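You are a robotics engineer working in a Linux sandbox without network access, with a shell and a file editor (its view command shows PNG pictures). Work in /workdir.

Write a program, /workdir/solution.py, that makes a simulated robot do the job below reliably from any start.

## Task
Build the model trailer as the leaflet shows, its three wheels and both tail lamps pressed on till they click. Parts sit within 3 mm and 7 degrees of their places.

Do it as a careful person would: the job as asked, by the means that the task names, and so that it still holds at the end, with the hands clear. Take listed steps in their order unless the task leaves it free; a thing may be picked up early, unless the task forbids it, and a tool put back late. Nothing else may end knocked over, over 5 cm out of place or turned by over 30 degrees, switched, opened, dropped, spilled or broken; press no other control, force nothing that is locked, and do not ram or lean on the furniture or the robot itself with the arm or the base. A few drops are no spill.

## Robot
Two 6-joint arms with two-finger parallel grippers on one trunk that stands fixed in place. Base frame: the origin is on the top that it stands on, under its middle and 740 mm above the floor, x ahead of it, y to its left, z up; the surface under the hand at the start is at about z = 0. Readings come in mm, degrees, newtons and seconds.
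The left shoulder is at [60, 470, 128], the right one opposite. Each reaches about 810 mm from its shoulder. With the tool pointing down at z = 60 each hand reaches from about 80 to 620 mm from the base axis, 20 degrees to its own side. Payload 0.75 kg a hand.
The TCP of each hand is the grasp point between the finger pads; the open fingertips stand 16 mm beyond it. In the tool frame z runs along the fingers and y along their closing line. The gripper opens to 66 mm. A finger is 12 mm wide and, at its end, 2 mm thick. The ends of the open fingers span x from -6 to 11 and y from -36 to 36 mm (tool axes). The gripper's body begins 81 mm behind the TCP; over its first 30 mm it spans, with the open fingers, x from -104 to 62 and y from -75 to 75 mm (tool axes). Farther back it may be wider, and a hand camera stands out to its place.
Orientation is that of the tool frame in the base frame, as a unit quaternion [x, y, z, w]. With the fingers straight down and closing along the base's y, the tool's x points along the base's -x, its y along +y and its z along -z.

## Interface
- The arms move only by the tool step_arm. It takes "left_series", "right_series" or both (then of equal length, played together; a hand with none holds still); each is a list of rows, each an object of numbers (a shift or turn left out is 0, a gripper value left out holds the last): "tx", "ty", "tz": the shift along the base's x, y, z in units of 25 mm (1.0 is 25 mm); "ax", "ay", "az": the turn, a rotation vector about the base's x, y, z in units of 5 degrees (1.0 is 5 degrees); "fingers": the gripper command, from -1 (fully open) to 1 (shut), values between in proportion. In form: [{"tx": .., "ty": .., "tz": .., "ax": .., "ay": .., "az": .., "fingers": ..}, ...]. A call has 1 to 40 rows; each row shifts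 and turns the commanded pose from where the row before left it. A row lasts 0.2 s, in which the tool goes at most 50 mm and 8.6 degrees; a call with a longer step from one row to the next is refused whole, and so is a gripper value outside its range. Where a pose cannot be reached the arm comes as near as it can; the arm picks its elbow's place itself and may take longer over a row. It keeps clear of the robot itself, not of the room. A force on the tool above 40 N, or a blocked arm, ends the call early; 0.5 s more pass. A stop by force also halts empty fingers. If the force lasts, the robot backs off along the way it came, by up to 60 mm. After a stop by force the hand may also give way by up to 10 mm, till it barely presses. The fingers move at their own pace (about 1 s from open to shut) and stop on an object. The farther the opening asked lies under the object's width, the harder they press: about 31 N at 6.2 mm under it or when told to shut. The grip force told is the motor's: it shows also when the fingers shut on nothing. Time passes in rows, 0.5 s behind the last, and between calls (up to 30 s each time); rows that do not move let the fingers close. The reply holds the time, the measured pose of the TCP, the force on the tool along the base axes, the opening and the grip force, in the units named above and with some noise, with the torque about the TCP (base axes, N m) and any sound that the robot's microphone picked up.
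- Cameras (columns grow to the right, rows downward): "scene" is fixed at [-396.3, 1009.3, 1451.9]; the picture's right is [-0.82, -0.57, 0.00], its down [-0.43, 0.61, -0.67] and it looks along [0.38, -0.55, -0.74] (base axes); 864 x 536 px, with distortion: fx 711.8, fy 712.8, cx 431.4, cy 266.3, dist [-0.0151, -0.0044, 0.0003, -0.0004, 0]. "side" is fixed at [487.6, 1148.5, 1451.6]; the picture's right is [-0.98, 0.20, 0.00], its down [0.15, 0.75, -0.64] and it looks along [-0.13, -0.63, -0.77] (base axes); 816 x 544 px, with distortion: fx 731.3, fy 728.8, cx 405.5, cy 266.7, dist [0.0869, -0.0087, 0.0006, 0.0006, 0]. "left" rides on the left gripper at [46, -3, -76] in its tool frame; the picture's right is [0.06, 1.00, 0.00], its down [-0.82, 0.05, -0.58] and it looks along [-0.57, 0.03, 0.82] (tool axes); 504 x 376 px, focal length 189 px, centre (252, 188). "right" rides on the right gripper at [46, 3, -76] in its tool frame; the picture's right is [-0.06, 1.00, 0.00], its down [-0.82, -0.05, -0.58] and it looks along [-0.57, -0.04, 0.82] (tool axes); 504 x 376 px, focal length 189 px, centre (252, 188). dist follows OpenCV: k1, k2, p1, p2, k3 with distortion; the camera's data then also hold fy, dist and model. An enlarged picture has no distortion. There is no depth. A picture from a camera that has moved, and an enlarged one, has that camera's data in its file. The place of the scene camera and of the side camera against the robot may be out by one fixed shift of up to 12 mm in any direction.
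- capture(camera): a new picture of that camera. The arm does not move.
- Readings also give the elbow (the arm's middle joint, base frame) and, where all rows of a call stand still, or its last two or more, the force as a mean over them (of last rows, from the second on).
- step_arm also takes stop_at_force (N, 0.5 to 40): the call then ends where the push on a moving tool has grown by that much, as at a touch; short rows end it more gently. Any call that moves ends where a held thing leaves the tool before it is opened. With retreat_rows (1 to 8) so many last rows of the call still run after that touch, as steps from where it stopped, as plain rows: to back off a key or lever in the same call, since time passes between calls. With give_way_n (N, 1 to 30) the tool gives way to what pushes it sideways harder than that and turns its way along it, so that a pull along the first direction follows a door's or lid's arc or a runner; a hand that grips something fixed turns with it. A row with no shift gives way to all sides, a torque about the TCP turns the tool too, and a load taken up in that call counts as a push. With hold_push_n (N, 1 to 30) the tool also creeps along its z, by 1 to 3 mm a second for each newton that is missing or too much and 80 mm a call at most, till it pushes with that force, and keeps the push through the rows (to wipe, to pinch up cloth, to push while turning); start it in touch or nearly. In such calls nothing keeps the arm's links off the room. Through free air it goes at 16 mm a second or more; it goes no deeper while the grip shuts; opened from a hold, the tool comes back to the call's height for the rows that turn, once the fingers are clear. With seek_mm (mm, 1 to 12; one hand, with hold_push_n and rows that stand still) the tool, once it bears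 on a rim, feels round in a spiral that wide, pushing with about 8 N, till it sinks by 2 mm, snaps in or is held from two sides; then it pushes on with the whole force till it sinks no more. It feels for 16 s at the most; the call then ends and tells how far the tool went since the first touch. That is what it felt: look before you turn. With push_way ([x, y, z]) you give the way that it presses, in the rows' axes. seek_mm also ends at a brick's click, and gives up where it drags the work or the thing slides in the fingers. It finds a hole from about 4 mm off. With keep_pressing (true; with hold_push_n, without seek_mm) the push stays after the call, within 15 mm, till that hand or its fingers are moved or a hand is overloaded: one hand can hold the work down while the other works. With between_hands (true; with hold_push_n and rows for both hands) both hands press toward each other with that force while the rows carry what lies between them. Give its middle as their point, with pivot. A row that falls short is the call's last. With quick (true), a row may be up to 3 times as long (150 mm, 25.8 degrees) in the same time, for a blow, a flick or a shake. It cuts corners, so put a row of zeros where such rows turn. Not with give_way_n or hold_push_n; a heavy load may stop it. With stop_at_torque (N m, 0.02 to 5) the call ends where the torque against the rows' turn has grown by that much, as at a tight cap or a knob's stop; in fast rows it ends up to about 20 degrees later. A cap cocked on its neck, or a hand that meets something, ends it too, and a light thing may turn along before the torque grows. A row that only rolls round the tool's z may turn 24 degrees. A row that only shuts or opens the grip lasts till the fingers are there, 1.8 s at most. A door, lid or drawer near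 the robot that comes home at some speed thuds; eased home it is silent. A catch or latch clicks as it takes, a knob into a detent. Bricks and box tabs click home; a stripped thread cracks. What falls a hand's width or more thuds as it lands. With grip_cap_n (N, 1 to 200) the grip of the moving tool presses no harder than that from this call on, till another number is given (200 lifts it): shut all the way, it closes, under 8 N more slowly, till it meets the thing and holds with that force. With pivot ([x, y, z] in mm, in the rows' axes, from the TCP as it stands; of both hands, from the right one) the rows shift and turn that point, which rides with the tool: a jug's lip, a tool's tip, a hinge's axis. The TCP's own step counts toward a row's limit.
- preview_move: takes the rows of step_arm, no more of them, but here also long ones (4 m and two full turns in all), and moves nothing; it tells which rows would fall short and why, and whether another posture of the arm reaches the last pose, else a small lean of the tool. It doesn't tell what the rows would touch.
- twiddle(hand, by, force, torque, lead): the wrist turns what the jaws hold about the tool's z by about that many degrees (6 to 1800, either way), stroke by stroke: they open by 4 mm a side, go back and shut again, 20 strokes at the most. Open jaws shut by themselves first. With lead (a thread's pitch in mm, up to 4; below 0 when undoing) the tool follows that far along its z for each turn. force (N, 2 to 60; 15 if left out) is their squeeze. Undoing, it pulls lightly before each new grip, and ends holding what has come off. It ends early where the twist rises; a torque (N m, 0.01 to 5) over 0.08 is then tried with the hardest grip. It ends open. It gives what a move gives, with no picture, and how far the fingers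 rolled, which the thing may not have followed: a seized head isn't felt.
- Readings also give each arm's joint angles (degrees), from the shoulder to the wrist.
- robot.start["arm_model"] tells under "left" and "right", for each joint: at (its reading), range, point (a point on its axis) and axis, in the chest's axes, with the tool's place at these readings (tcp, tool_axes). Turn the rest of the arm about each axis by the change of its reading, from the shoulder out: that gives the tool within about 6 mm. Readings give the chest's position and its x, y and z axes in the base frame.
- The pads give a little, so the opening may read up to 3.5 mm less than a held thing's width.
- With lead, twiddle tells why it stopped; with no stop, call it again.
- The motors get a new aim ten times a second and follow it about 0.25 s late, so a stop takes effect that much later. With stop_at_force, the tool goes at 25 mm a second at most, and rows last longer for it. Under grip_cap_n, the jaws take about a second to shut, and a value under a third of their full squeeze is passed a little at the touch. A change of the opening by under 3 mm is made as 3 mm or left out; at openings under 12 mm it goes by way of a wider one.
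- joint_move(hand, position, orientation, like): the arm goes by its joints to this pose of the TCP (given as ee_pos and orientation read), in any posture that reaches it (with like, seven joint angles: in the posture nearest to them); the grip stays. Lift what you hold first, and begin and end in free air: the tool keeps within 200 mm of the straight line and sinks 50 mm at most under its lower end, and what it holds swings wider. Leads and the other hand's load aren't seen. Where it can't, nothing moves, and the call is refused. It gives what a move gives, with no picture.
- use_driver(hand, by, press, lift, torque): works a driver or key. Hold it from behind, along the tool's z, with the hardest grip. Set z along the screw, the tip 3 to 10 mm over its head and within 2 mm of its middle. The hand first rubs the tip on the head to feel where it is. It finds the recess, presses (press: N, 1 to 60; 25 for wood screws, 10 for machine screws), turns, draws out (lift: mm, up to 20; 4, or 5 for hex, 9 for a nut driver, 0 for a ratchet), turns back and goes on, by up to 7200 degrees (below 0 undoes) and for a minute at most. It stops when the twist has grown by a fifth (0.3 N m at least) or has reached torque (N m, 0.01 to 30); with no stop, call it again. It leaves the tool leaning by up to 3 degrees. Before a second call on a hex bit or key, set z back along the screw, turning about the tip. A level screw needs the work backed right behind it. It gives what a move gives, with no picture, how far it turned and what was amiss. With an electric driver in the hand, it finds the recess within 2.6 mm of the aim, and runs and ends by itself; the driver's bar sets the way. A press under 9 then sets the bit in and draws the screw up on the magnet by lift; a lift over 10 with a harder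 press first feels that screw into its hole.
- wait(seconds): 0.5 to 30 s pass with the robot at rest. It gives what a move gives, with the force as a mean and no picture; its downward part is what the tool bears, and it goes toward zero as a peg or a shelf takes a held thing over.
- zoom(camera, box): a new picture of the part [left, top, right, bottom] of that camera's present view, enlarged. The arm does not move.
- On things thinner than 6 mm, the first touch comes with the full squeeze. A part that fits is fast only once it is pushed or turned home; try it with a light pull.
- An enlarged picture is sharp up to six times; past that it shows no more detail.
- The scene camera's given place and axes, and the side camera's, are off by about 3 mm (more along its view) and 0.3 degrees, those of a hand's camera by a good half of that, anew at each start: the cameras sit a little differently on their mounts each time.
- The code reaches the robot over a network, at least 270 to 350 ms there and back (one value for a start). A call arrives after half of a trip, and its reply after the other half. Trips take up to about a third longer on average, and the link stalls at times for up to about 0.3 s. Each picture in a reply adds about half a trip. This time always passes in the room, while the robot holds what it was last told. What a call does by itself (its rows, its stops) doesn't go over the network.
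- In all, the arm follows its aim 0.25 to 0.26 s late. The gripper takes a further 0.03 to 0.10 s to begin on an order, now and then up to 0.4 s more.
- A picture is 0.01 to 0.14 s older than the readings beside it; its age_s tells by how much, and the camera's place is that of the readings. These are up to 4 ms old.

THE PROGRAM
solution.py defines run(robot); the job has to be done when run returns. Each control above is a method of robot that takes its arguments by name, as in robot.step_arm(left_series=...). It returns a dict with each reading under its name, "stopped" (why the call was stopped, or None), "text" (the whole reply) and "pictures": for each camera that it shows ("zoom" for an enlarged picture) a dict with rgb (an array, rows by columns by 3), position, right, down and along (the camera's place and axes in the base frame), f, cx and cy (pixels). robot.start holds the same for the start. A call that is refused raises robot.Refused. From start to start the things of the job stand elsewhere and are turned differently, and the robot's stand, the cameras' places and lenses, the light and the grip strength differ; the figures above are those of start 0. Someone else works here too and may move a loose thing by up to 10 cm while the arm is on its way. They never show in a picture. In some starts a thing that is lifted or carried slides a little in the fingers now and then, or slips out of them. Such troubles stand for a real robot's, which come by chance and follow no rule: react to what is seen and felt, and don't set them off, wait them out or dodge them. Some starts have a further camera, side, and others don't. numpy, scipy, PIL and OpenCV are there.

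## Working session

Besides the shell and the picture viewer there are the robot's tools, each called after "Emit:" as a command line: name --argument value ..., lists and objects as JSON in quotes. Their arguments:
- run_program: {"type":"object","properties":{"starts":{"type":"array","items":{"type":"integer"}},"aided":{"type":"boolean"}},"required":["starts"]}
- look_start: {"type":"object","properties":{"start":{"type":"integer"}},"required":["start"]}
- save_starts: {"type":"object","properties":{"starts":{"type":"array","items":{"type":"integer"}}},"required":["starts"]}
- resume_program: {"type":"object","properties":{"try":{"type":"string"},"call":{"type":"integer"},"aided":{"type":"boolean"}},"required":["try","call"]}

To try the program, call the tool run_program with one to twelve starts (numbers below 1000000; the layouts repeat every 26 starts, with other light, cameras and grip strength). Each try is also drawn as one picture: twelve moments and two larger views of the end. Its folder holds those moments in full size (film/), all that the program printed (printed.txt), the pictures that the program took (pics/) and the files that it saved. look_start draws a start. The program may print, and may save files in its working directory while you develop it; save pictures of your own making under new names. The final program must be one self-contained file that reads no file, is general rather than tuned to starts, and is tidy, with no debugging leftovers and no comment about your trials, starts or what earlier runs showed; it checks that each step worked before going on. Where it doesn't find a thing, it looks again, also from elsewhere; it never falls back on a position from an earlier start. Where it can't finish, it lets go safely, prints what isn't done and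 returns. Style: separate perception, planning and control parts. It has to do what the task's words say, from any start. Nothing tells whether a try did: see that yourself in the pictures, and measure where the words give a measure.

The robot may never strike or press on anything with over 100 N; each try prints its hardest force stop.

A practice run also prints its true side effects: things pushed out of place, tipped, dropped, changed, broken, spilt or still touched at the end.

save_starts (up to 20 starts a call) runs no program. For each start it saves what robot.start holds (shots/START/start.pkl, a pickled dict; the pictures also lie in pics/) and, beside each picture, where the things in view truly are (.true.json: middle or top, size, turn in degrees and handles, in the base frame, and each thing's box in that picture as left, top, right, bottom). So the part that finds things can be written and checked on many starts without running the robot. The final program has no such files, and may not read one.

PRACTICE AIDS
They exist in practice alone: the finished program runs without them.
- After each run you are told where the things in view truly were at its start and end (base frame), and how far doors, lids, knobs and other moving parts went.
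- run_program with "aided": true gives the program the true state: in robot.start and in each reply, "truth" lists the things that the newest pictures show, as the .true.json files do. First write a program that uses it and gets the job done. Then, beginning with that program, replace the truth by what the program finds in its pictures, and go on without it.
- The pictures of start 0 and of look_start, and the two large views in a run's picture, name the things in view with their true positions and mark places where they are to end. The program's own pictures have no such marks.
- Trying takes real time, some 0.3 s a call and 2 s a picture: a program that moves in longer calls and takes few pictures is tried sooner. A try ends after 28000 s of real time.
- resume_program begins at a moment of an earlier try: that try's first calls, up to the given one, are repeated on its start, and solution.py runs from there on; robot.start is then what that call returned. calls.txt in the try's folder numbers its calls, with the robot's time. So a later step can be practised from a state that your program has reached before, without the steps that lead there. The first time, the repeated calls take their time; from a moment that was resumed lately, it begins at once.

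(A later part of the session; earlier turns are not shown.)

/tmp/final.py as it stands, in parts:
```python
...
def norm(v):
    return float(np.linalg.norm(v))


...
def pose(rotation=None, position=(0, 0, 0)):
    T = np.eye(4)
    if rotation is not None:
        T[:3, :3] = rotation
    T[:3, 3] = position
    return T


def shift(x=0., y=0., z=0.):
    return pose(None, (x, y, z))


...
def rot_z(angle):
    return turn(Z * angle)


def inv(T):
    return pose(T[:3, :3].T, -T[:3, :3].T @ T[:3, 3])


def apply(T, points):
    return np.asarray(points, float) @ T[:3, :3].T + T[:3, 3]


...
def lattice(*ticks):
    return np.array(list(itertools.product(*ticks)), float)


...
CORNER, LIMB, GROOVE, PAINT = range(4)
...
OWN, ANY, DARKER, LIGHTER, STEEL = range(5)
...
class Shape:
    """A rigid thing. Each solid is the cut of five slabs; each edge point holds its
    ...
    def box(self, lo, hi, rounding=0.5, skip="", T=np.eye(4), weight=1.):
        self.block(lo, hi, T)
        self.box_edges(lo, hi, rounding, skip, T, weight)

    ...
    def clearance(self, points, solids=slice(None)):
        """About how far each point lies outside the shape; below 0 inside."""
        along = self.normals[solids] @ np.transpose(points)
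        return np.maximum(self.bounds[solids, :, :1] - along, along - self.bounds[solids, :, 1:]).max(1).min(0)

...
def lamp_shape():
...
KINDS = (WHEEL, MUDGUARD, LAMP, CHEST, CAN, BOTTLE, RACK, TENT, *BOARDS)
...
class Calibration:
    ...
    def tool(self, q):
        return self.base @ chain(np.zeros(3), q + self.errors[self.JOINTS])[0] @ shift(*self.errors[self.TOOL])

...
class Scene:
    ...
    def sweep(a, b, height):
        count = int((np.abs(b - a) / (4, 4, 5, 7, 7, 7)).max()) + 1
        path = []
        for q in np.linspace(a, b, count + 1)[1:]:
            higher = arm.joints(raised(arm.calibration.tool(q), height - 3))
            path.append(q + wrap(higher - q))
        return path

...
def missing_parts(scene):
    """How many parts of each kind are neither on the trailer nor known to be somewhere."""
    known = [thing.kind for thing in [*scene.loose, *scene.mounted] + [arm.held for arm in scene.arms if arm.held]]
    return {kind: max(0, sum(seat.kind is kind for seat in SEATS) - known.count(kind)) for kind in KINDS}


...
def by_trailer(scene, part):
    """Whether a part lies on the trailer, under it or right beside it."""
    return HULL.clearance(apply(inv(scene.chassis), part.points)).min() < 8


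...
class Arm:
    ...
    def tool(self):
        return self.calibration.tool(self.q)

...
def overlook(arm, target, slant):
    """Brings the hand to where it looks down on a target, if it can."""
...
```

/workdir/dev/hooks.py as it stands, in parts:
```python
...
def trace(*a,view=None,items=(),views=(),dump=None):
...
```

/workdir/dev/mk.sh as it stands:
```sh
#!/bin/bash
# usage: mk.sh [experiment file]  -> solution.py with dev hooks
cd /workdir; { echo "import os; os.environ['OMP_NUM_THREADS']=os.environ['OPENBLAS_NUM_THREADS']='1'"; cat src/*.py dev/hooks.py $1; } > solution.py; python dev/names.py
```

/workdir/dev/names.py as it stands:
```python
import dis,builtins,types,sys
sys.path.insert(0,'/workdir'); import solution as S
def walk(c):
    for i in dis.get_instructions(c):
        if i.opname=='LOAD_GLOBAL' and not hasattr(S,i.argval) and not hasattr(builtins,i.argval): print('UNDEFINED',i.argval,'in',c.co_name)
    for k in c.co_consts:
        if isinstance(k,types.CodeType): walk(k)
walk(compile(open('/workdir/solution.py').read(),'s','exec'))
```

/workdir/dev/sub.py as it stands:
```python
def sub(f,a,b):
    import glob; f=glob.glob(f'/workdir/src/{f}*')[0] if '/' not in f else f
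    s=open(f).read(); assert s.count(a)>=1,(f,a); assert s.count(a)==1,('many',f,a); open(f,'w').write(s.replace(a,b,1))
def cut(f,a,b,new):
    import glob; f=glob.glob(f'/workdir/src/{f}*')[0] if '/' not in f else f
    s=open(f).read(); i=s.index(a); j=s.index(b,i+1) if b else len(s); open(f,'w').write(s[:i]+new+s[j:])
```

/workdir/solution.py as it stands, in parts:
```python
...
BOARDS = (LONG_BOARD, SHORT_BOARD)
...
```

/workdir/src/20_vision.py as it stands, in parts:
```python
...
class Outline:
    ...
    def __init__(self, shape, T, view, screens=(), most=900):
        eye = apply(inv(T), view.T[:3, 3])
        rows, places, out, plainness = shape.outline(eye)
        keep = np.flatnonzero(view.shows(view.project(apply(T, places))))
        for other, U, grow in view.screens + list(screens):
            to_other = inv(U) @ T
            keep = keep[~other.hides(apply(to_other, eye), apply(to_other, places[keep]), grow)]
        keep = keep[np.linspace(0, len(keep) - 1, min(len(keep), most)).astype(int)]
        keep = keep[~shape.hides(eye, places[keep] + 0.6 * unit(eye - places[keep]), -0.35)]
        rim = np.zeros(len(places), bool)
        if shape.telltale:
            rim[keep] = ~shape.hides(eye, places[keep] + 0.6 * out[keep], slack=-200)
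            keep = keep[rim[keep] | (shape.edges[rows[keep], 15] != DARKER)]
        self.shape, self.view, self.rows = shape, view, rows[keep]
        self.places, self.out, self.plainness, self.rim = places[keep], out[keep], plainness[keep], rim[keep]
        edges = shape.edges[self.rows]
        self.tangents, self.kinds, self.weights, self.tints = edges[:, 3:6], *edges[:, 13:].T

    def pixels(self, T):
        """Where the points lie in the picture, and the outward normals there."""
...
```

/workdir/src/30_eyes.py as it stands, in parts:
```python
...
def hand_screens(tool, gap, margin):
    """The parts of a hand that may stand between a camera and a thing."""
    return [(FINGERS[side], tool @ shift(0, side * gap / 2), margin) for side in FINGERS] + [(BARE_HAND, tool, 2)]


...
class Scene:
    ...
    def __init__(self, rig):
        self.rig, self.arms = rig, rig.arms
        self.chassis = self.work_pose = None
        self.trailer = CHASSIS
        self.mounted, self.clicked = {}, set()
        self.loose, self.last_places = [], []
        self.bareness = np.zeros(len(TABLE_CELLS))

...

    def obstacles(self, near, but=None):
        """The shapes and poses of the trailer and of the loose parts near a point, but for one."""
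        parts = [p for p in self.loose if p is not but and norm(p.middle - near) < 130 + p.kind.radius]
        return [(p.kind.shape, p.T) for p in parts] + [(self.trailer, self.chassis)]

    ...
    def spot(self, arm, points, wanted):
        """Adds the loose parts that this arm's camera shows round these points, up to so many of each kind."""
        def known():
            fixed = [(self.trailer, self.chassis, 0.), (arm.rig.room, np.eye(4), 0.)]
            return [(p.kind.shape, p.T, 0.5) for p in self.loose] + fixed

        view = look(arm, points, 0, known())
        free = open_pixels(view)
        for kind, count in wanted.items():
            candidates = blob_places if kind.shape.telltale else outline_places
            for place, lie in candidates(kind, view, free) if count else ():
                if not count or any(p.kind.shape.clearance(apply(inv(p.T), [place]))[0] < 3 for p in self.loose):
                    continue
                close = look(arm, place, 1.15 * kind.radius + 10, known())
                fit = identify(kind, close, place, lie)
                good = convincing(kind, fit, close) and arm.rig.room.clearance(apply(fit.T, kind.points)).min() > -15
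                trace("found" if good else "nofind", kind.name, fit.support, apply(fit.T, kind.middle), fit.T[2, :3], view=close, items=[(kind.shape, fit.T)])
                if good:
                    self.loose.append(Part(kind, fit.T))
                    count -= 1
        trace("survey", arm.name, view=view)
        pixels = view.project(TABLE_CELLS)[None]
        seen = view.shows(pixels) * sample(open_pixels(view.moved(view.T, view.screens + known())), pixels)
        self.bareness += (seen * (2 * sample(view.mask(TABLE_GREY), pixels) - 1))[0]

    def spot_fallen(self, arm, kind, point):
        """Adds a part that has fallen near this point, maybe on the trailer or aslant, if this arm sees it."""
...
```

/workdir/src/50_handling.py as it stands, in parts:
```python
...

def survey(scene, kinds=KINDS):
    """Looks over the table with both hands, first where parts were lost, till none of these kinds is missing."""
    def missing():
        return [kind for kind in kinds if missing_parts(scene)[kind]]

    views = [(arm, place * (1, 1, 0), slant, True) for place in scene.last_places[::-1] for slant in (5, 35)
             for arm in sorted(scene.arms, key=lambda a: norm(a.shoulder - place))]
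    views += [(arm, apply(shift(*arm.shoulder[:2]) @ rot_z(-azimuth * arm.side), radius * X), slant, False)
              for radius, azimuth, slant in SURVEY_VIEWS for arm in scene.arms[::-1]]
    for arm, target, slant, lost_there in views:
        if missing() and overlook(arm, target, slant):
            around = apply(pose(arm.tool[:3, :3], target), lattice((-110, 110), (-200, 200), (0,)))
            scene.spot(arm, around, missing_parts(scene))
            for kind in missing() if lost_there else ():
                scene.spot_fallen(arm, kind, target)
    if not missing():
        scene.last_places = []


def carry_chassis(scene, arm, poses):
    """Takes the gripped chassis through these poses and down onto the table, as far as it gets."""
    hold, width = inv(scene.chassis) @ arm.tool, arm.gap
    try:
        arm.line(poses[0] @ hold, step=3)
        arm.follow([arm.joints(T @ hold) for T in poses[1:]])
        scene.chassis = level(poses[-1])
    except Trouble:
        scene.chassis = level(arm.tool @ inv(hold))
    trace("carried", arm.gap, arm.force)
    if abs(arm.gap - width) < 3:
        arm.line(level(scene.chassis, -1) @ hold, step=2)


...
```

```bash
cd /workdir; cat src/10_shape*; grep -n "def lamp" -A14 src/12_models*; grep -n "LAMP" src/*.py | head -20; grep -n "def missing_parts" -A10 src/*; grep -n "def by_trailer" -A6 src/*; grep -n "def vantage" -A16 src/*
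```

```text
# =============================================================================
# Models: convex solids, which hide things and collide, and points on their edges
# =============================================================================

# The kinds of edge: where two faces meet, the outline of a round thing, a fine line, and a change of colour.
CORNER, LIMB, GROOVE, PAINT = range(4)
# The tints inside an edge.
OWN, ANY, DARKER, LIGHTER, STEEL = range(5)
SLABS = 5
FAR = 1e4


class Shape:
    """A rigid thing. Each solid is the cut of five slabs; each edge point holds its
    place, its tangent, the normals of its two faces, its rounding, its kind, its weight and
    its tint, which tells the colour inside the edge. A smooth thing shows no creases; clarity
    tells how well the edges show as against those of a plain box."""

    def __init__(self, spacing=2., smooth=False, clarity=1.):
        self.spacing, self.smooth, self.clarity, self.tint = spacing, smooth, clarity, OWN
        self.colour = self.telltale = None
        self.round = False
        self.edges = np.zeros((0, 16))
        self.normals = np.zeros((0, SLABS, 3))
        self.bounds = np.zeros((0, SLABS, 2))

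    def solid(self, normals, bounds, T=np.eye(4)):
        spare = SLABS - len(normals)
        normals = np.array(list(normals) + [Z] * spare, float) @ T[:3, :3].T
        bounds = np.array(list(bounds) + [(-FAR, FAR)] * spare, float)
        self.normals = np.concatenate([self.normals, [normals]])
        self.bounds = np.concatenate([self.bounds, [bounds + (normals @ T[:3, 3])[:, None]]])

    def points(self, places, tangents, faces_a, faces_b, rounding, kind, T, weight=1.):
        count = len(places)
        axes = [np.broadcast_to(v, (count, 3)) @ T[:3, :3].T for v in (tangents, faces_a, faces_b)]
        rows = np.hstack([apply(T, places), *axes, np.tile([rounding, kind, weight, self.tint], (count, 1))])
        self.edges = np.vstack([self.edges, rows])

    def line(self, a, b, face_a, face_b, rounding=0., kind=CORNER, T=np.eye(4), weight=1.):
        a, b = np.array(a, float), np.array(b, float)
        count = max(1, int(round(norm(b - a) / self.spacing - 0.6)))
        places = a + (np.arange(count)[:, None] + 1) / (count + 1) * (b - a)
        if kind == CORNER:
            places = places - rounding * (np.array(face_a) + face_b)
        self.points(places, unit(b - a), face_a, face_b, rounding, kind, T, weight)

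    def box_edges(self, lo, hi, rounding=0.5, skip="", T=np.eye(4), weight=1.):
        """The edges of a box, but for those of the faces named in skip, as in "-z +x"."""
        ends = np.array([lo, hi], float)
        for along in range(3):
            i, j = (along + 1) % 3, (along + 2) % 3
            for si, sj in itertools.product((0, 1), repeat=2):
                if "-+"[si] + "xyz"[i] in skip or "-+"[sj] + "xyz"[j] in skip:
                    continue
                a, b = ends[0] + rounding, ends[1] - rounding
                a[i] = b[i] = ends[si, i]
                a[j] = b[j] = ends[sj, j]
                self.line(a, b, np.eye(3)[i] * (2 * si - 1), np.eye(3)[j] * (2 * sj - 1),
                          rounding, T=T, weight=weight)

    def block(self, lo, hi, T=np.eye(4)):
        self.solid(np.eye(3), zip(lo, hi), T)

    def box(self, lo, hi, rounding=0.5, skip="", T=np.eye(4), weight=1.):
        self.block(lo, hi, T)
        self.box_edges(lo, hi, rounding, skip, T, weight)

    def pocket(self, outer, inner, z0, z1, T=np.eye(4)):
        """Four walls round a rectangle; outer and inner are half sizes."""
        (ox, oy), (ix, iy) = outer, inner
        self.box_edges((-ox, -oy, z0), (ox, oy, z1), 0.7, T=T)
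        for half in (T, T @ rot_z(180)):
            self.block((ix, -oy, z0), (ox, oy, z1), half)
            self.block((-ox, iy, z0), (ox, oy, z1), half)
            for z, face, rounding in ((z1, Z, 0.5), (z0 + 0.1, -Z, 0.3)):
                self.line((ix, -iy, z), (ix, iy, z), face, -X, rounding, T=half)
                self.line((-ix, iy, z), (ix, iy, z), face, -Y, rounding, T=half)

    def ring(self, radius, z, face=1, wall=1, rounding=0., kind=CORNER, T=np.eye(4), weight=1.):
        """A circle round z between a flat face (1 up, -1 down) and a wall (1 outer, -1 inner)."""
        count = max(10, int(2 * np.pi * radius / self.spacing))
        angles = np.arange(count) * 2 * np.pi / count
        out = np.stack([np.cos(angles), np.sin(angles), 0 * angles], 1)
        places = out * (radius - wall * rounding) + Z * (z - face * rounding)
        second = face * Z if kind == PAINT else wall * out
        self.points(places, np.cross(face * Z, out), face * Z, second, rounding, kind, T, weight)

    def drum(self, radius, z0, z1, T=np.eye(4)):
        sides = [rot_z(45 * k)[:3, 0] for k in range(4)]
        self.solid(sides + [Z], [(-0.93 * radius, 0.93 * radius)] * 4 + [(z0, z1)], T)

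    def rod(self, radius, z0, z1, T=np.eye(4), weight=1.):
        """A cylinder round z, with its two outlines."""
        self.drum(radius, z0, z1, T)
        for a, b in ((z0, z1), (z1, z0)):
            self.line(Z * a, Z * b, X, Y, radius, LIMB, T, weight)

    def add(self, other, T=np.eye(4), edges=True):
        R = T[:3, :3]
        for normals, bounds in zip(other.normals, other.bounds):
            self.solid(normals, bounds, T)
        if edges:
            e = other.edges
            moved = [apply(T, e[:, :3])] + [e[:, k:k + 3] @ R.T for k in (3, 6, 9)] + [e[:, 12:]]
            self.edges = np.vstack([self.edges, np.hstack(moved)])
        return self

    def surface(self):
        """The places of the edge points on the surface."""
        e = self.edges[self.edges[:, 13] == CORNER]
        return e[:, :3] + e[:, 12:13] * (e[:, 6:9] + e[:, 9:12])

    def outline(self, eye):
        """The edge points that face an eye: their rows, places, outward directions and how surely they
        show. A smooth face loses its colour at a glancing angle."""
        e = self.edges
        place, tangent, a, b, kind = e[:, :3], e[:, 3:6], e[:, 6:9], e[:, 9:12], e[:, 13]
        rounding = e[:, 12:13]
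        to_eye = eye - place
        sight = unit(to_eye)
        see_a, see_b = ((face * to_eye).sum(1) - e[:, 12] > 0.025 * norm(eye) for face in (a, b))
        out = unit(np.cross(tangent, sight))
        limb = kind == LIMB
        out[(kind == CORNER) & ((out * (a + b)).sum(1) < 0)] *= -1
        across = to_eye - tangent * (to_eye * tangent).sum(1, keepdims=True)
        sine = np.minimum(rounding / np.linalg.norm(across, axis=1, keepdims=True), 0.9)
        grazing = np.sqrt(1 - sine ** 2) * out + sine * unit(across)
        crease = see_a & see_b & ~limb
        places = place + rounding * np.where(crease[:, None], unit(a + b), grazing)
        facing = np.maximum((a * sight).sum(1), (b * sight).sum(1))
        blurred = crease & (kind == CORNER) & self.smooth | (kind == PAINT) & (facing < 0.3)
        faint = crease & (kind == CORNER) | (facing < 0.25) & ~limb & self.smooth
        rows = np.flatnonzero((see_a | see_b | limb) & ~blurred & (np.abs((tangent * sight).sum(1)) < 0.97))
        return rows, places[rows], out[rows], np.where(faint, 0.3, 1)[rows]

    def hides(self, eye, points, grow=0., slack=0.4):
        """Whether a solid, grown by so much, lies between the eye and each point."""
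        if not len(points) or not len(self.normals):
            return np.zeros(len(points), bool)
        rays = (points - eye).astype(np.float32)
        limit = 1 - slack / np.linalg.norm(rays, axis=1)
        enter = np.zeros((len(self.normals), len(rays)), np.float32)
        leave = np.tile(limit, (len(self.normals), 1))
        for k in range(SLABS):
            normals = self.normals[:, k]
            rate = normals.astype(np.float32) @ rays.T
            rate[np.abs(rate) < 1e-6] = 1e-6
            lo, hi = ((self.bounds[:, k, side] + g - normals @ eye).astype(np.float32)[:, None] / rate
                      for side, g in ((0, -grow), (1, grow)))
            enter = np.maximum(enter, np.minimum(lo, hi))
            leave = np.minimum(leave, np.maximum(lo, hi))
        return (enter < leave).any(0)

    def clearance(self, points, solids=slice(None)):
        """About how far each point lies outside the shape; below 0 inside."""
        along = self.normals[solids] @ np.transpose(points)
        return np.maximum(self.bounds[solids, :, :1] - along, along - self.bounds[solids, :, 1:]).max(1).min(0)

    def least_clearance(self, points, most):
        """The clearance of the nearest of these points, up to so much."""
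        lo, hi = points.min(0), points.max(0)
        middle, half = self.normals @ (lo + hi) / 2, np.abs(self.normals) @ (hi - lo) / 2
        near = (np.maximum(self.bounds[..., 0] - middle, middle - self.bounds[..., 1]) - half).max(1) < most
        return min(most, self.clearance(points, near).min()) if near.any() else most


src/14_parts.py:141:LAMP = Kind("tail lamp", lamp_shape(), ((10, 48), (0.4, 9), (15, 300)),
src/14_parts.py:159:KINDS = (WHEEL, MUDGUARD, LAMP, CHEST, CAN, BOTTLE, RACK, TENT, *BOARDS)
src/28_detect.py:108:    if kind not in (WHEEL, LAMP):
src/28_detect.py:110:    height, bias = (15.2, 3) if kind is LAMP else (0, 0)
src/36_grasps.py:46:    [Seat(f"{n} tail lamp", LAMP, shift(89, 36 * s, DECK - 0.5), 8.5, 0.45) for n, s in SIDES],
src/36_grasps.py:176:    if score > 3 and part.kind is LAMP:
src/36_grasps.py:59:def missing_parts(scene):
src/36_grasps.py-60-    """How many parts of each kind are neither on the trailer nor known to be somewhere."""
src/36_grasps.py-61-    known = [thing.kind for thing in [*scene.loose, *scene.mounted] + [arm.held for arm in scene.arms if arm.held]]
src/36_grasps.py-62-    return {kind: max(0, sum(seat.kind is kind for seat in SEATS) - known.count(kind)) for kind in KINDS}
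src/36_grasps.py-63-
src/36_grasps.py-64-
src/36_grasps.py-65-class Grasp:
src/36_grasps.py-66-    """A way to hold a part; T is the tool's pose in the part's frame. A frail grasp,
src/36_grasps.py-67-    at the part's very edge, only serves to draw it out of a tight place."""
src/36_grasps.py-68-
src/36_grasps.py-69-    def __init__(self, point, closing, approach, width, frailty=0.):
src/36_grasps.py:290:def by_trailer(scene, part):
src/36_grasps.py-291-    """Whether a part lies on the trailer, under it or right beside it."""
src/36_grasps.py-292-    return HULL.clearance(apply(inv(scene.chassis), part.points)).min() < 8
src/36_grasps.py-293-
src/36_grasps.py-294-
src/36_grasps.py-295-def plan_move(scene, seats):
src/36_grasps.py-296-    """The plan that takes a loose part to one of these seats, with that seat. Failing that, it sets
src/34_routes.py:59:def vantage(arm, target, slant, distance):
src/34_routes.py-60-    """A pose that the arm reaches and whose camera sees a target at about this slant, if there is one."""
src/34_routes.py-61-    tilts = sorted(itertools.product(range(-30, 61, 10), (0, 40, -40)), key=lambda t: abs(t[0]) + abs(t[1]) / 2)
src/34_routes.py-62-    for more, bearing in tilts:
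src/34_routes.py-63-        T = viewpoint(arm, target, bearing, slant + more, distance, offset=10)
src/34_routes.py-64-        if abs(slant + more) < 60 and leeway(arm.shoulder, arm.joints(T)) > 0 and elbow_room(arm, T) > 20:
src/34_routes.py-65-            return T
src/34_routes.py-66-    return None
src/34_routes.py-67-
src/34_routes.py-68-
src/34_routes.py-69-def lookout(arm, target, others):
src/34_routes.py-70-    """A pose from which the hand sees a target from its own side, clear of the other hand at these poses."""
src/34_routes.py-71-    def room(T):
src/34_routes.py-72-        return min(20, 20 + 5 * leeway(arm.shoulder, arm.joints(T)), *(hands_apart(T, U) for U in others))
src/34_routes.py-73-
src/34_routes.py-74-    spots = (260, 0), (275, 0), (290, 0), (305, 0), (290, 20), (290, -20), (330, 0), (360, 0)
src/34_routes.py-75-    return max((viewpoint(arm, target, bearing, 52, distance, offset=8) for distance, bearing in spots), key=room)
```

```bash
cd /workdir; cat src/28_detect*; sed -n 1,90p src/14_parts*
```

```text
# =============================================================================
# Perception: telling the parts in a picture
# =============================================================================

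# The heights of the table, of a tray and of the battens on it.
LEVELS = (0., 6., 14.)


def open_pixels(view):
    """1 where none of the view's screens shows."""
    pixels = np.stack(np.meshgrid(np.arange(2, view.width, 4), np.arange(2, view.height, 4)), -1)
    ends = view.on_level(pixels.reshape(-1, 2), 0)
    free = np.ones(len(ends), bool)
    for shape, T, grow in view.screens:
        free[free] = ~shape.hides(apply(inv(T), view.T[:3, 3]), apply(inv(T), ends[free]), grow + 1)
    return cv2.resize(free.reshape(pixels.shape[:2]).astype(np.uint8), (view.width, view.height))


def blob_places(kind, view, free):
    """The places of the patches that have a part's telltale colour and about its size."""
    mask = view.mask(kind.shape.telltale or kind.shape.colour).astype(np.uint8) & free
    mask = cv2.morphologyEx(mask, cv2.MORPH_CLOSE, None)
    _, _, stats, centres = cv2.connectedComponentsWithStats(cv2.morphologyEx(mask, cv2.MORPH_OPEN, np.ones((5, 5))))
    places = []
    for (_, _, width, height, area), centre in zip(stats[1:], centres[1:]):
        place = view.on_level(centre, 4 + apply(kind.rests[0], kind.middle)[2])
        size = kind.radius * view.scale(place)
        if 0.15 < area / size ** 2 < 6 and size / 2 < max(width, height) < 4.5 * size:
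            places.append((area, place))
    return [(place, None) for _, place in sorted(places, key=lambda p: -p[0])[:6]]


def outline_places(kind, view, free, most=3, cell=1.5):
    """The places and lies at which the picture, seen from straight above, has a part's outline."""
    corners = view.on_level([(0, 0), (view.width, 0), (0, view.height), (view.width, view.height)], 0)[:, :2]
    lo, hi = np.maximum(corners.min(0), (0, -620)), np.minimum(corners.max(0), (620, 620))
    cells = np.stack(np.meshgrid(*(np.arange(a, b, cell) for a, b in zip(lo, hi)), 0), -1)[:, :, 0]
    pad = int(kind.radius / cell) + 2
    found = []
    for rest in kind.rests:
        rest = shift(*-apply(rest, kind.middle)[:2]) @ rest
        rows, points, out, _ = kind.shape.outline(apply(inv(rest), 1e4 * Z))
        points, out, weights = apply(rest, points), out @ rest[:3, :3].T, kind.shape.edges[rows, 14]
        keep = (np.arange(len(rows)) % (len(rows) // 120 + 1) == 0) | (weights > 1)
        height = LEVELS[1] + np.median(points[:, 2])
        pixels = view.project(cells + height * Z)
        maps = edge_maps(sample(view.smooth, pixels), 1.5)[0] * view.shows(pixels) * sample(free, pixels)
        maps = np.pad(maps, ((0, 0), (pad, pad), (pad, pad)))
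        best, yaws = np.zeros((2, *cells.shape[:2]), np.float32)
        for yaw in np.arange(0, 180, 2.):
            R = rot_z(yaw)[:2, :3]
            total = np.zeros_like(best)
            for (x, y), k, w in zip(np.round(points[keep] @ R.T / cell).astype(int) + pad,
                                    direction_bins(out[keep] @ R.T), weights[keep] / weights[keep].sum()):
                total += np.float32(w) * maps[k, y:y + best.shape[0], x:x + best.shape[1]]
            yaws[total > best] = yaw
            best = np.maximum(best, total)
        best *= sample(cv2.dilate(view.mask(kind.shape.colour), None), pixels)
        peaks = (best == cv2.dilate(best, np.ones((25, 25), np.uint8))) & (best > 0.08)
        found += [(best[y, x], cells[y, x] + height * Z, rot_z(yaws[y, x]) @ rest) for y, x in np.argwhere(peaks)]
    return [(place, lie) for _, place, lie in sorted(found, key=lambda f: -f[0])[:most]]


def lying_flat(kind, T):
    """T, turned about the part's middle into the nearest way of resting."""
    ups = [T[:3, :3] @ S[:3, :3] @ rest[2, :3] for rest in kind.rests for S in kind.symmetries]
    middle = apply(T, kind.middle)
    return shift(*middle) @ aligning(max(ups, key=lambda up: up[2]), Z) @ shift(*-middle) @ T


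def evidence(shape, T, views):
    """How many more of a shape's edges are found at this pose than are missed."""
    total = 0.
    for outline in (Outline(shape, T, view) for view in views):
        if len(outline.places):
            outline.measure(T, 5)
            total += (outline.match(T, 1.5)[1] - 0.6)[outline.tints != DARKER].sum()
    return total


def fit_lying(kind, start, views, reach):
    """Fits a part that lies on the table or a tray, or that leans on something. One view
    tells the height only roughly, so that it is taken to be one of the levels."""
    def bottom(T):
        return apply(T, kind.points)[:, 2].min()

    def at_height(T, height):
        sight = apply(T, kind.middle) - views[0].T[:3, 3]
        return shift(*sight * (height - bottom(T)) / sight[2]) @ T

    rough = fit_shape(kind.shape, start, views[:1], certainty((20, 20, 3), (1, 1, 20)), reach)
    prior, fits = certainty((20, 20, 0.4 if len(views) == 1 else 3), (0.1, 0.1, 20)), []
    for height in LEVELS if bottom(start) < 30 else [bottom(rough.T)]:
        flat = at_height(lying_flat(kind, rough.T), height)
        fit = fit_shape(kind.shape, flat, views, prior, 2.5)
        fits.append((fit.support - 0.002 * abs(height - bottom(start)), fit))
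    best = max(fits, key=lambda f: f[0])[1]
    leaning = fit_shape(kind.shape, at_height(rough.T, bottom(best.T)), views, certainty((20, 20, 3), (6, 6, 20)), 3)
    if leaning.support > best.support + 0.08:
        best = leaning
    best.T = at_height(best.T, max(-1, bottom(best.T)))
    return best


def fit_resting(kind, start, views, reach):
    """Fits a loose part. A wheel or a lamp, which looks much the same turned over, is tried both ways."""
    fit = fit_lying(kind, start, views, reach)
    if kind not in (WHEEL, LAMP):
        return fit
    height, bias = (15.2, 3) if kind is LAMP else (0, 0)
    over = fit_lying(kind, fit.T @ shift(z=height) @ rot_x(180), views, 2.5)
    return max(fit, over, key=lambda f: evidence(kind.shape, f.T, views) + 30 * f.support + bias * f.T[2, 2])


def distinct(found, degrees):
    """The poses of a search, less those that are turned by under so much from a better one."""
    poses = []
    for _, T in found:
        if all(norm(difference(T, U)[3:]) > degrees for U in poses):
            poses.append(T)
    return poses


def identify(kind, view, place, lie=None, reach=12.):
    """The best fit of a part whose middle is near a place, lying about so or else in any way."""
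    step = min(20, 4 / kind.radius / RAD)
    if lie is None:
        lies = [rot_z(yaw) @ rest for rest in kind.rests
                for yaw in np.arange(0, 360 if abs(rest[2, 2]) < 0.95 else 1 if kind.round else 180, step)]
    else:
        lies = [rot_z(yaw) @ lie for yaw in step * np.arange(-1, 1.1, 0.5)]
    poses = []
    for T in lies:
        middle = apply(T, kind.middle)
        height = LEVELS[1] + middle[2] - apply(T, kind.points)[:, 2].min()
        sight = place - view.T[:3, 3]
        spot = place + (sight * (height - place[2]) / sight[2] if lie is None else 0)
        poses.append(shift(*(spot - middle)[:2], height - middle[2]) @ T)
    found = search_shape(kind.shape, poses, view, grid(reach, 2), max(1.5, 2 * view.scale(place)), best=40, most=120)
    rough = [fit_shape(kind.shape, T, [view], certainty((20, 20, 4), (2, 2, 20)), 5)
             for T in distinct(found, 2.5 * step)[:6]]
    fits = [fit_resting(kind, f.T, [view], 2) for f in sorted(rough, key=lambda f: -f.score)[:2]]
    return max(fits, key=lambda f: f.score, default=Fit(poses[0]))


def identify_fallen(kind, view, place):
    """Fits of a part that may lie at any height and slant, near the line of sight to a place."""
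    sight, step = place - view.T[:3, 3], 1.5 + kind.radius / 30
    lies = [rot_z(yaw) @ turn(tilt) @ rest for rest in kind.rests for tilt in grid(40, 20)
            for yaw in np.arange(0, 360, 2.2 * step / kind.radius / RAD)]
    poses = [shift(*place + sight * (height - place[2]) / sight[2] - apply(T, kind.middle)) @ T
             for T in lies for height in np.linspace(15, 100, 3 + int(kind.radius / 40))]
    found = search_shape(kind.shape, poses, view.moved(view.T, ()), grid(max(6, 0.6 * kind.radius), step),
                         max(1.5, step * view.scale(place)), best=300, most=120)
    rough = [fit_shape(kind.shape, T, [view], certainty(15, 12), 3 * step) for T in distinct(found, 15)[:25]]
    return [fit_shape(kind.shape, fit.T, [view], certainty(10, 6), 2.5) for fit in rough]


def both_ends_found(fit):
    """Whether the edges at both ends along x were found, as they are not for a short board on a long one."""
    outline = fit.outlines[0]
    trust = outline.match(fit.T, 1.)[1]
    length = outline.shape.edges[:, 0].max() - 0.3
    ends = outline.places[:, 0] > length, outline.places[:, 0] < -length
    return all(trust[end].sum() > 0.45 * end.sum() + 1 for end in ends)


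def convincing(kind, fit, view):
    """Whether most of the part is in view, and most of that was found."""
    whole = copy.copy(view)
    whole.screens, whole.centre, whole.width, whole.height = [], view.centre + FAR, 2 * FAR, 2 * FAR
    return (fit.support > 0.7 and fit.count > 0.55 * len(Outline(kind.shape, fit.T, whole).places)
            and (kind not in BOARDS or both_ends_found(fit)))


def stand_foot(view, nearest=430, farthest=620):
    """The x of the first long edge across the table, which is the foot of the leaflet's stand."""
    xs, ys = np.arange(nearest, farthest, 2.), np.arange(-110, 91, 4.)
    strengths = []
    for slope in np.arange(-0.12, 0.13, 0.02):
        cells = np.stack(np.broadcast_arrays(xs[:, None] + slope * ys, ys, 0.), -1)
        before, after = (view.project(cells + step * X) for step in (-2, 2))
        change = np.abs(np.log((sample(view.tones, after)[..., 0] + 8) / (sample(view.tones, before)[..., 0] + 8)))
        strengths.append(np.median(change * view.shows(before) * view.shows(after), axis=1))
    trace("stand", xs[np.argmax(np.max(strengths, 0) > 0.2)], np.max(strengths, 0)[:80].reshape(-1, 4).max(1), view=view)
    return xs[np.argmax(np.max(strengths, 0) > 0.2)]


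def search_chassis(trailer, view, centre, reach, yaws, prior):
    """The best fit of the chassis, with its middle within reach of centre, at one of these yaws."""
    poses = [shift(*centre[:2]) @ rot_z(yaw) @ shift(*-CHASSIS_MIDDLE[:2]) for yaw in yaws]
    scale = view.f / norm(view.T[:3, 3] - (*centre[:2], DECK))
    found = search_shape(trailer, poses, view, grid(reach, 5), max(1.5, 3.5 * scale), best=6)
    fits = [fit_shape(trailer, T, [view], prior, 6) for _, T in found]
    return max(fits, key=lambda f: f.score, default=Fit(poses[0]))


# =============================================================================
# Models: the loose parts. Each frame lies in the middle of the underside; a
# wheel's lies in the middle of the tyre, with the stub pointing down.
# =============================================================================

def rounded(length, width, height, rounding, seam=None):
    s = Shape(1.2, smooth=True)
    lo, hi = np.array([-length / 2, -width / 2, 0]), np.array([length / 2, width / 2, height])
    s.box_edges(lo, hi, rounding)
    s.block(lo + 0.25 * rounding, hi - 0.25 * rounding)
    for T in (np.eye(4), rot_z(180)) if seam else ():
        s.line((hi[0], lo[1] + rounding, seam), (hi[0], hi[1] - rounding, seam), X, X, kind=GROOVE, T=T, weight=0.5)
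        s.line((lo[0] + rounding, hi[1], seam), (hi[0] - rounding, hi[1], seam), Y, Y, kind=GROOVE, T=T, weight=0.5)
    return s


def wheel_shape():
    s = Shape(1.5, smooth=True, clarity=0.8)
    s.tint = DARKER
    s.rod(26, -8.5, 8.5)
    for face in (1, -1):
        s.ring(26, face * 8.8, face, 1, 0.1, weight=0.5)
        for T in map(rot_z, range(0, 360, 45)):
            s.block((17, -8, 0), (20, 8, 9.9), T @ rot_x(90 - 90 * face))
            s.line((18, -7.5, face * 10.1), (18, 7.5, face * 10.1),
                   unit((1, 0, 4 * face)), unit((-1, 0, 4 * face)), T=T, weight=0.5)
    s.tint = LIGHTER
    s.ring(13.25, 9.4, kind=PAINT, weight=1.5)
    s.ring(13, -8.4, -1, kind=PAINT, weight=1.5)
    s.tint = STEEL
    s.rod(2.1, -21, -12, weight=0.5)
    s.ring(2.1, -21, -1, 1, 0.5, weight=0.5)
    return s


def mudguard_shape():
    s = Shape(1.5, clarity=0.88)
    s.box((-18, -12, 14), (18, 12, 18), 0.1, "-x +x")
    top, foot = np.array([18, 0, 18]), np.array([32.3, 0, 4])
    slope = unit(foot - top)
    for M in mirrors(sy=(1,)):
        s.box((32.3, -12, 0), (46, 12, 4), 0.2, "-x", M)
        s.ring(2.95, 4, 1, -1, 0.1, T=M @ shift(39))
        s.box((0, -12, -4), (norm(foot - top), 12, 0), 0.1, "-x +x",
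              M @ pose(np.array([slope, Y, np.cross(slope, Y)]).T, top))
        s.line(top - 12 * Y, top + 12 * Y, Z, np.cross(slope, Y), T=M)
    return s


def lamp_shape():
    s = Shape(1.2, smooth=True)
    s.box_edges((-5.9, -8.9, 0), (5.9, 8.9, 10), 1.2, "+z")
    s.box_edges((-6.2, -9, 10), (6.2, 9, 15.2), 2.4, "-z")
    s.block((-5.6, -8.6, 0.4), (5.6, 8.6, 14.5))
    for T in (np.eye(4), rot_z(180)):
        s.line((5.8, -7, 9.9), (5.8, 7, 9.9), X, X, kind=GROOVE, T=T, weight=0.5)
        s.line((-4, 8.6, 9.9), (4, 8.6, 9.9), Y, Y, kind=GROOVE, T=T, weight=0.5)
        s.line((2.4, -4.4, 0), (2.4, 4.4, 0), -Z, -Z, kind=PAINT, T=T)
        s.line((-2.4, 4.4, 0), (2.4, 4.4, 0), -Z, -Z, kind=PAINT, T=T)
    return s


def can_shape():
    s = rounded(14, 29, 34.4, 3)
    s.clarity = 0.88
    s.box((-1.3, -8.7, 37.4), (1.3, 8.7, 39.5), 0.7, weight=0.5)
    return s


def bottle_shape():
    s = Shape(1.2, smooth=True, clarity=0.82)
    s.rod(10, 0, 25)
    s.drum(7, 0, 31)
    s.ring(10, 33, 1, 1, 8.6)
    s.tint = ANY
    s.ring(10, 0, -1, 1, 1, weight=0.5)
    s.rod(2.9, 33, 37)
    s.ring(2.9, 38, 1, 1, 0.3)
    return s


def rack_shape():
    s = Shape(2.5, clarity=0.85)
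    for M in mirrors():
        s.box((-6, -6, 0), (6, 6, 8), 0.7, "-x -y", M @ shift(75, 43))
        s.ring(3, 8, 1, -1, 0.2, T=M @ shift(75, 43))
        s.box((29, 25.5, 8), (39, 29, 13), 0.5, "", M, 0.5)
        s.box((35.5, 10, 8), (39, 20, 13), 0.5, "", M, 0.5)
    for y in (-43, 43):
        s.box((-69, y - 5, 0), (69, y + 5, 8), 0.8, "-x +x")
```

```bash
cd /workdir; cp -r src /tmp/src_029; cat > /tmp/e.py <<'EOF'
exec(open('/workdir/dev/sub.py').read())
sub('10','''tells how well the edges show as against those of a plain box."""

    def __init__(self, spacing=2., smooth=False, clarity=1.):
        self.spacing, self.smooth, self.clarity, self.tint = spacing, smooth, clarity, OWN
''','''tells how well the edges show as against those of a plain box. A glossy face that is seen
    at a glancing angle mirrors what lies behind it."""

    def __init__(self, spacing=2., smooth=False, clarity=1., glossy=False):
        self.spacing, self.smooth, self.clarity, self.glossy, self.tint = spacing, smooth, clarity, glossy, OWN
''')
sub('14','''def lamp_shape():
    s = Shape(1.2, smooth=True)''','''def lamp_shape():
    s = Shape(1.2, smooth=True, glossy=True)''')
sub('20','''edges[:, 3:6], *edges[:, 13:].T
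''','''edges[:, 3:6], *edges[:, 13:].T
        self.weights[(self.plainness < 1) & (self.kinds == CORNER) & shape.glossy] *= 0.1
''')
sub('30','''    def obstacles(self, near, but=None):''','''    def is_taken(self, place):
        """Whether a loose part is known to be at this place."""
        return any(norm(p.middle - place) < 6 or p.kind.shape.clearance(apply(inv(p.T), [place]))[0] < 3
                   for p in self.loose)

    def obstacles(self, near, but=None):''')
sub('30','''for p in self.loose] + fixed
''','''for p in self.loose] + fixed + hand_screens(arm.tool, arm.gap, 1.5)
''')
sub('30','''any(p.kind.shape.clearance(apply(inv(p.T), [place]))[0] < 3 for p in self.loose):
                    continue''','''self.is_taken(place):
                    continue''')
sub('30','''        self.loose, self.last_places = [], []
''','''        self.loose, self.last_places, self.vain_sweeps = [], [], 0
''')
cut('50','def survey(','def carry_chassis','''def sweep(scene, kinds):
    """Looks over the table with both hands, first where parts were lost, till none of these kinds is missing;
    tells whether none is. After a sweep in vain, the next one looks from other places."""
    def missing():
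        return [kind for kind in kinds if missing_parts(scene)[kind]]

    aside = (0, 11, -11)[scene.vain_sweeps % 3]
    views = [(arm, place * (1, 1, 0), slant, True) for place in scene.last_places[::-1] for slant in (5, 35)
             for arm in sorted(scene.arms, key=lambda a: norm(a.shoulder - place))]
    views += [(arm, apply(shift(*arm.shoulder[:2]) @ rot_z(aside - azimuth * arm.side), radius * X), slant, False)
              for radius, azimuth, slant in SURVEY_VIEWS for arm in scene.arms[::-1]]
    for arm, target, slant, lost_there in views:
        if missing() and overlook(arm, target, slant + aside * lost_there):
            around = apply(pose(arm.tool[:3, :3], target), lattice((-110, 110), (-200, 200), (0,)))
            scene.spot(arm, around, missing_parts(scene))
            for kind in missing() if lost_there else ():
                scene.spot_fallen(arm, kind, target)
    if missing():
        trace("missing", [kind.name for kind in missing()])
        scene.vain_sweeps += 1
    else:
        scene.last_places = []
    return not missing()


def survey(scene, kinds=KINDS):
    """Finds the parts of these kinds. One that stays missing may have been taken for another, so then all are
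    sought anew; those that do not show again are still reckoned with."""
    if sweep(scene, kinds):
        return
    earlier, last_places = scene.loose, scene.last_places
    scene.loose, scene.last_places = [part for part in earlier if by_trailer(scene, part)], []
    try:
        sweep(scene, KINDS)
    finally:
        for part in earlier:
            if missing_parts(scene)[part.kind] and not scene.is_taken(part.middle):
                scene.loose.append(part)
        scene.last_places = last_places


''')
EOF
python /tmp/e.py; cat /tmp/x.py | head; cat dev/hooks.py | head -60; dev/mk.sh /tmp/x.py
```

```text
_do=do_step
def do_step(scene,seats):
    if not scene.mounted: trace('missing',{k.name:n for k,n in missing_parts(scene).items() if n}); checkpoint(scene,'surveyed')
    ok=False
    try: n=_do(scene,seats); ok=True
    finally:
        trace('DONE',seats[0].name,ok,'wall',round(_time.time()-_S['t0']),'cpu',round(_time.process_time()),'pics',_S['pic']); checkpoint(scene,seats[0].name)
    return n
_run=run
def run(robot):
# development hooks: appended to the sources for practice runs only
import os as _os, pickle as _pickle, time as _time, traceback as _tb
np.set_printoptions(precision=2,suppress=True,linewidth=220)
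_S=dict(n=0,t=0.,pic=0,t0=_time.time(),truth={},k=0)
def _fmt(a):
    if isinstance(a,(float,np.floating)): return f'{a:.2f}'
    return str(a)
def trace(*a,view=None,items=(),views=(),dump=None):
    tag=''
    vs=([view] if view is not None else [])+list(views)
    if vs or dump is not None:
        _os.makedirs('ov',exist_ok=True); _S['k']+=1; tag=f" [ov{_S['k']}]"
    if vs:
        ims=[]
        for v in vs:
            im=(255*(v.rgb/255.)**0.65).astype(np.uint8)
            for shape,T in items:
                o=Outline(shape,T,v.moved(v.T,[s for s in v.screens if s[0] is not shape]),[(s,U,0.) for s,U in items if U is not T])
                if len(o.places)==0: continue
                o.measure(T,4); e,t=o.match(T,1.0)
                for p,w in zip(o.origin,t): cv2.circle(im,(int(p[0]*16),int(p[1]*16)),12,(0,255,0) if w>0.5 else (255,0,0),-1,cv2.LINE_AA,4)
            ims.append(cv2.resize(im,(504,376)))
        cv2.imwrite(f"ov/{_S['k']}.jpg",np.hstack(ims)[...,::-1])
    if vs or dump is not None:
        _pickle.dump(dict(a=[_fmt(x) for x in a],views=[(v.pic,v.T,[(U,g) for s,U,g in v.screens[:6]]) for v in vs],more=[[(s.normals,s.bounds,U,g) for s,U,g in v.screens[6:]] for v in vs],poses=[T for s,T in items],dump=dump,casts=[v.cast for v in vs]),open(f"ov/{_S['k']}.pkl",'wb'))
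    open('out.txt','a').write(f"#{_S['n']} {_S['t']:.0f}s "+' '.join(_fmt(x) for x in a)+tag+'\n')
_call=Rig.call
def _logged(self,tool,**kw):
    _S['n']+=1
    try: r=_call(self,tool,**kw)
    except Trouble as e: trace('REFUSED',e); raise
    _S['t']=r.get('time',_S['t'])
    for t in r.get('truth') or []: _S['truth'].setdefault(t['name'],{})[_S['n']]=_S['truth'].get(t['name'],{}).get(_S['n'],[])+[t]
    for p in (r.get('pictures') or {}).values():
        _S['pic']+=1; _os.makedirs('raw',exist_ok=True); p['pic']=_S['pic']
        q=dict(p); q['rgb']=cv2.imencode('.png',np.asarray(p['rgb']))[1]; q['truth']=r.get('truth'); _pickle.dump(q,open(f"raw/{_S['pic']}.pkl",'wb'))
    extra=[l for l in r['text'].split('\n') if not l.startswith(('time','left_','right_','chest','taken','truth','left joints','right joints','stopped in','stops so'))]
    if (extra or r['stopped']) and (tool not in('zoom','capture') or 'heard' in r['text']): trace('TEXT',r['stopped'],' | '.join(extra)[:400])
    if 'left_ee_pos' in r:
        with open('log.pkl','ab') as f: _pickle.dump((_S['n'],tool,kw,{k:v for k,v in r.items() if k not in('pictures','truth','text')}),f)
    return r
Rig.call=_logged
_vinit=View.__init__
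def _vi(self,p,*a): _vinit(self,p,*a); self.pic=p.get('pic')
View.__init__=_vi
def snap(b,point,half=110,cam='side',name='snap'):
    v=View(b.rig.robot.start['pictures'][cam]) if cam in b.rig.robot.start.get('pictures',{}) else _S['fixed'][cam]
    c=v.project(point); h=half*v.f/norm(v.T[:3,3]-point)
    r=b.rig.call('zoom',camera=cam,box=[c[0]-1.34*h,c[1]-h,c[0]+1.34*h,c[1]+h]); trace(name,view=View(r['pictures']['zoom']))
def record(*a):
    with open('moves.pkl','ab') as f: _pickle.dump((_S['n'],)+a,f)
class _P(_pickle.Pickler):
    def persistent_id(self,o):
        if isinstance(o,Kind): return ('kind',o.name)
        if isinstance(o,Seat) and o in SEATS: return ('seat',o.name)
        if isinstance(o,type) and o.__name__ in globals() and globals()[o.__name__] is o and o.__module__==__name__: return ('class',o.__name__)
        if o is CHASSIS: return ('class','CHASSIS')
        if o is _S.get('robot'): return ('robot','')
class _U(_pickle.Unpickler):
    def persistent_load(self,p):
```

```bash
cd /workdir; cp /tmp/x.py /tmp/x2.py; cat >> /tmp/x2.py <<'EOF'
_prep=prepare
def prepare(scene):
    _prep(scene)
    if 'start168' in _os.getcwd():
        L=next(p for p in scene.loose if p.kind is BOARDS[0]); S=next(p for p in scene.loose if p.kind is BOARDS[1])
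        scene.loose.remove(L); S.T=L.T@shift(20); trace('INJECTED',L.kind.name,S.kind.name)
EOF
dev/mk.sh /tmp/x2.py; python -c "
import importlib.util,sys
s=importlib.util.spec_from_file_location('s','solution.py'); m=importlib.util.module_from_spec(s); s.loader.exec_module(m); print([b.name for b in m.BOARDS])"; df -h /workdir | tail -1; du -sh runs
```

```text
['long board', 'short board']
/dev/vda        252G   32G   50G  40% /
31G	runs
```

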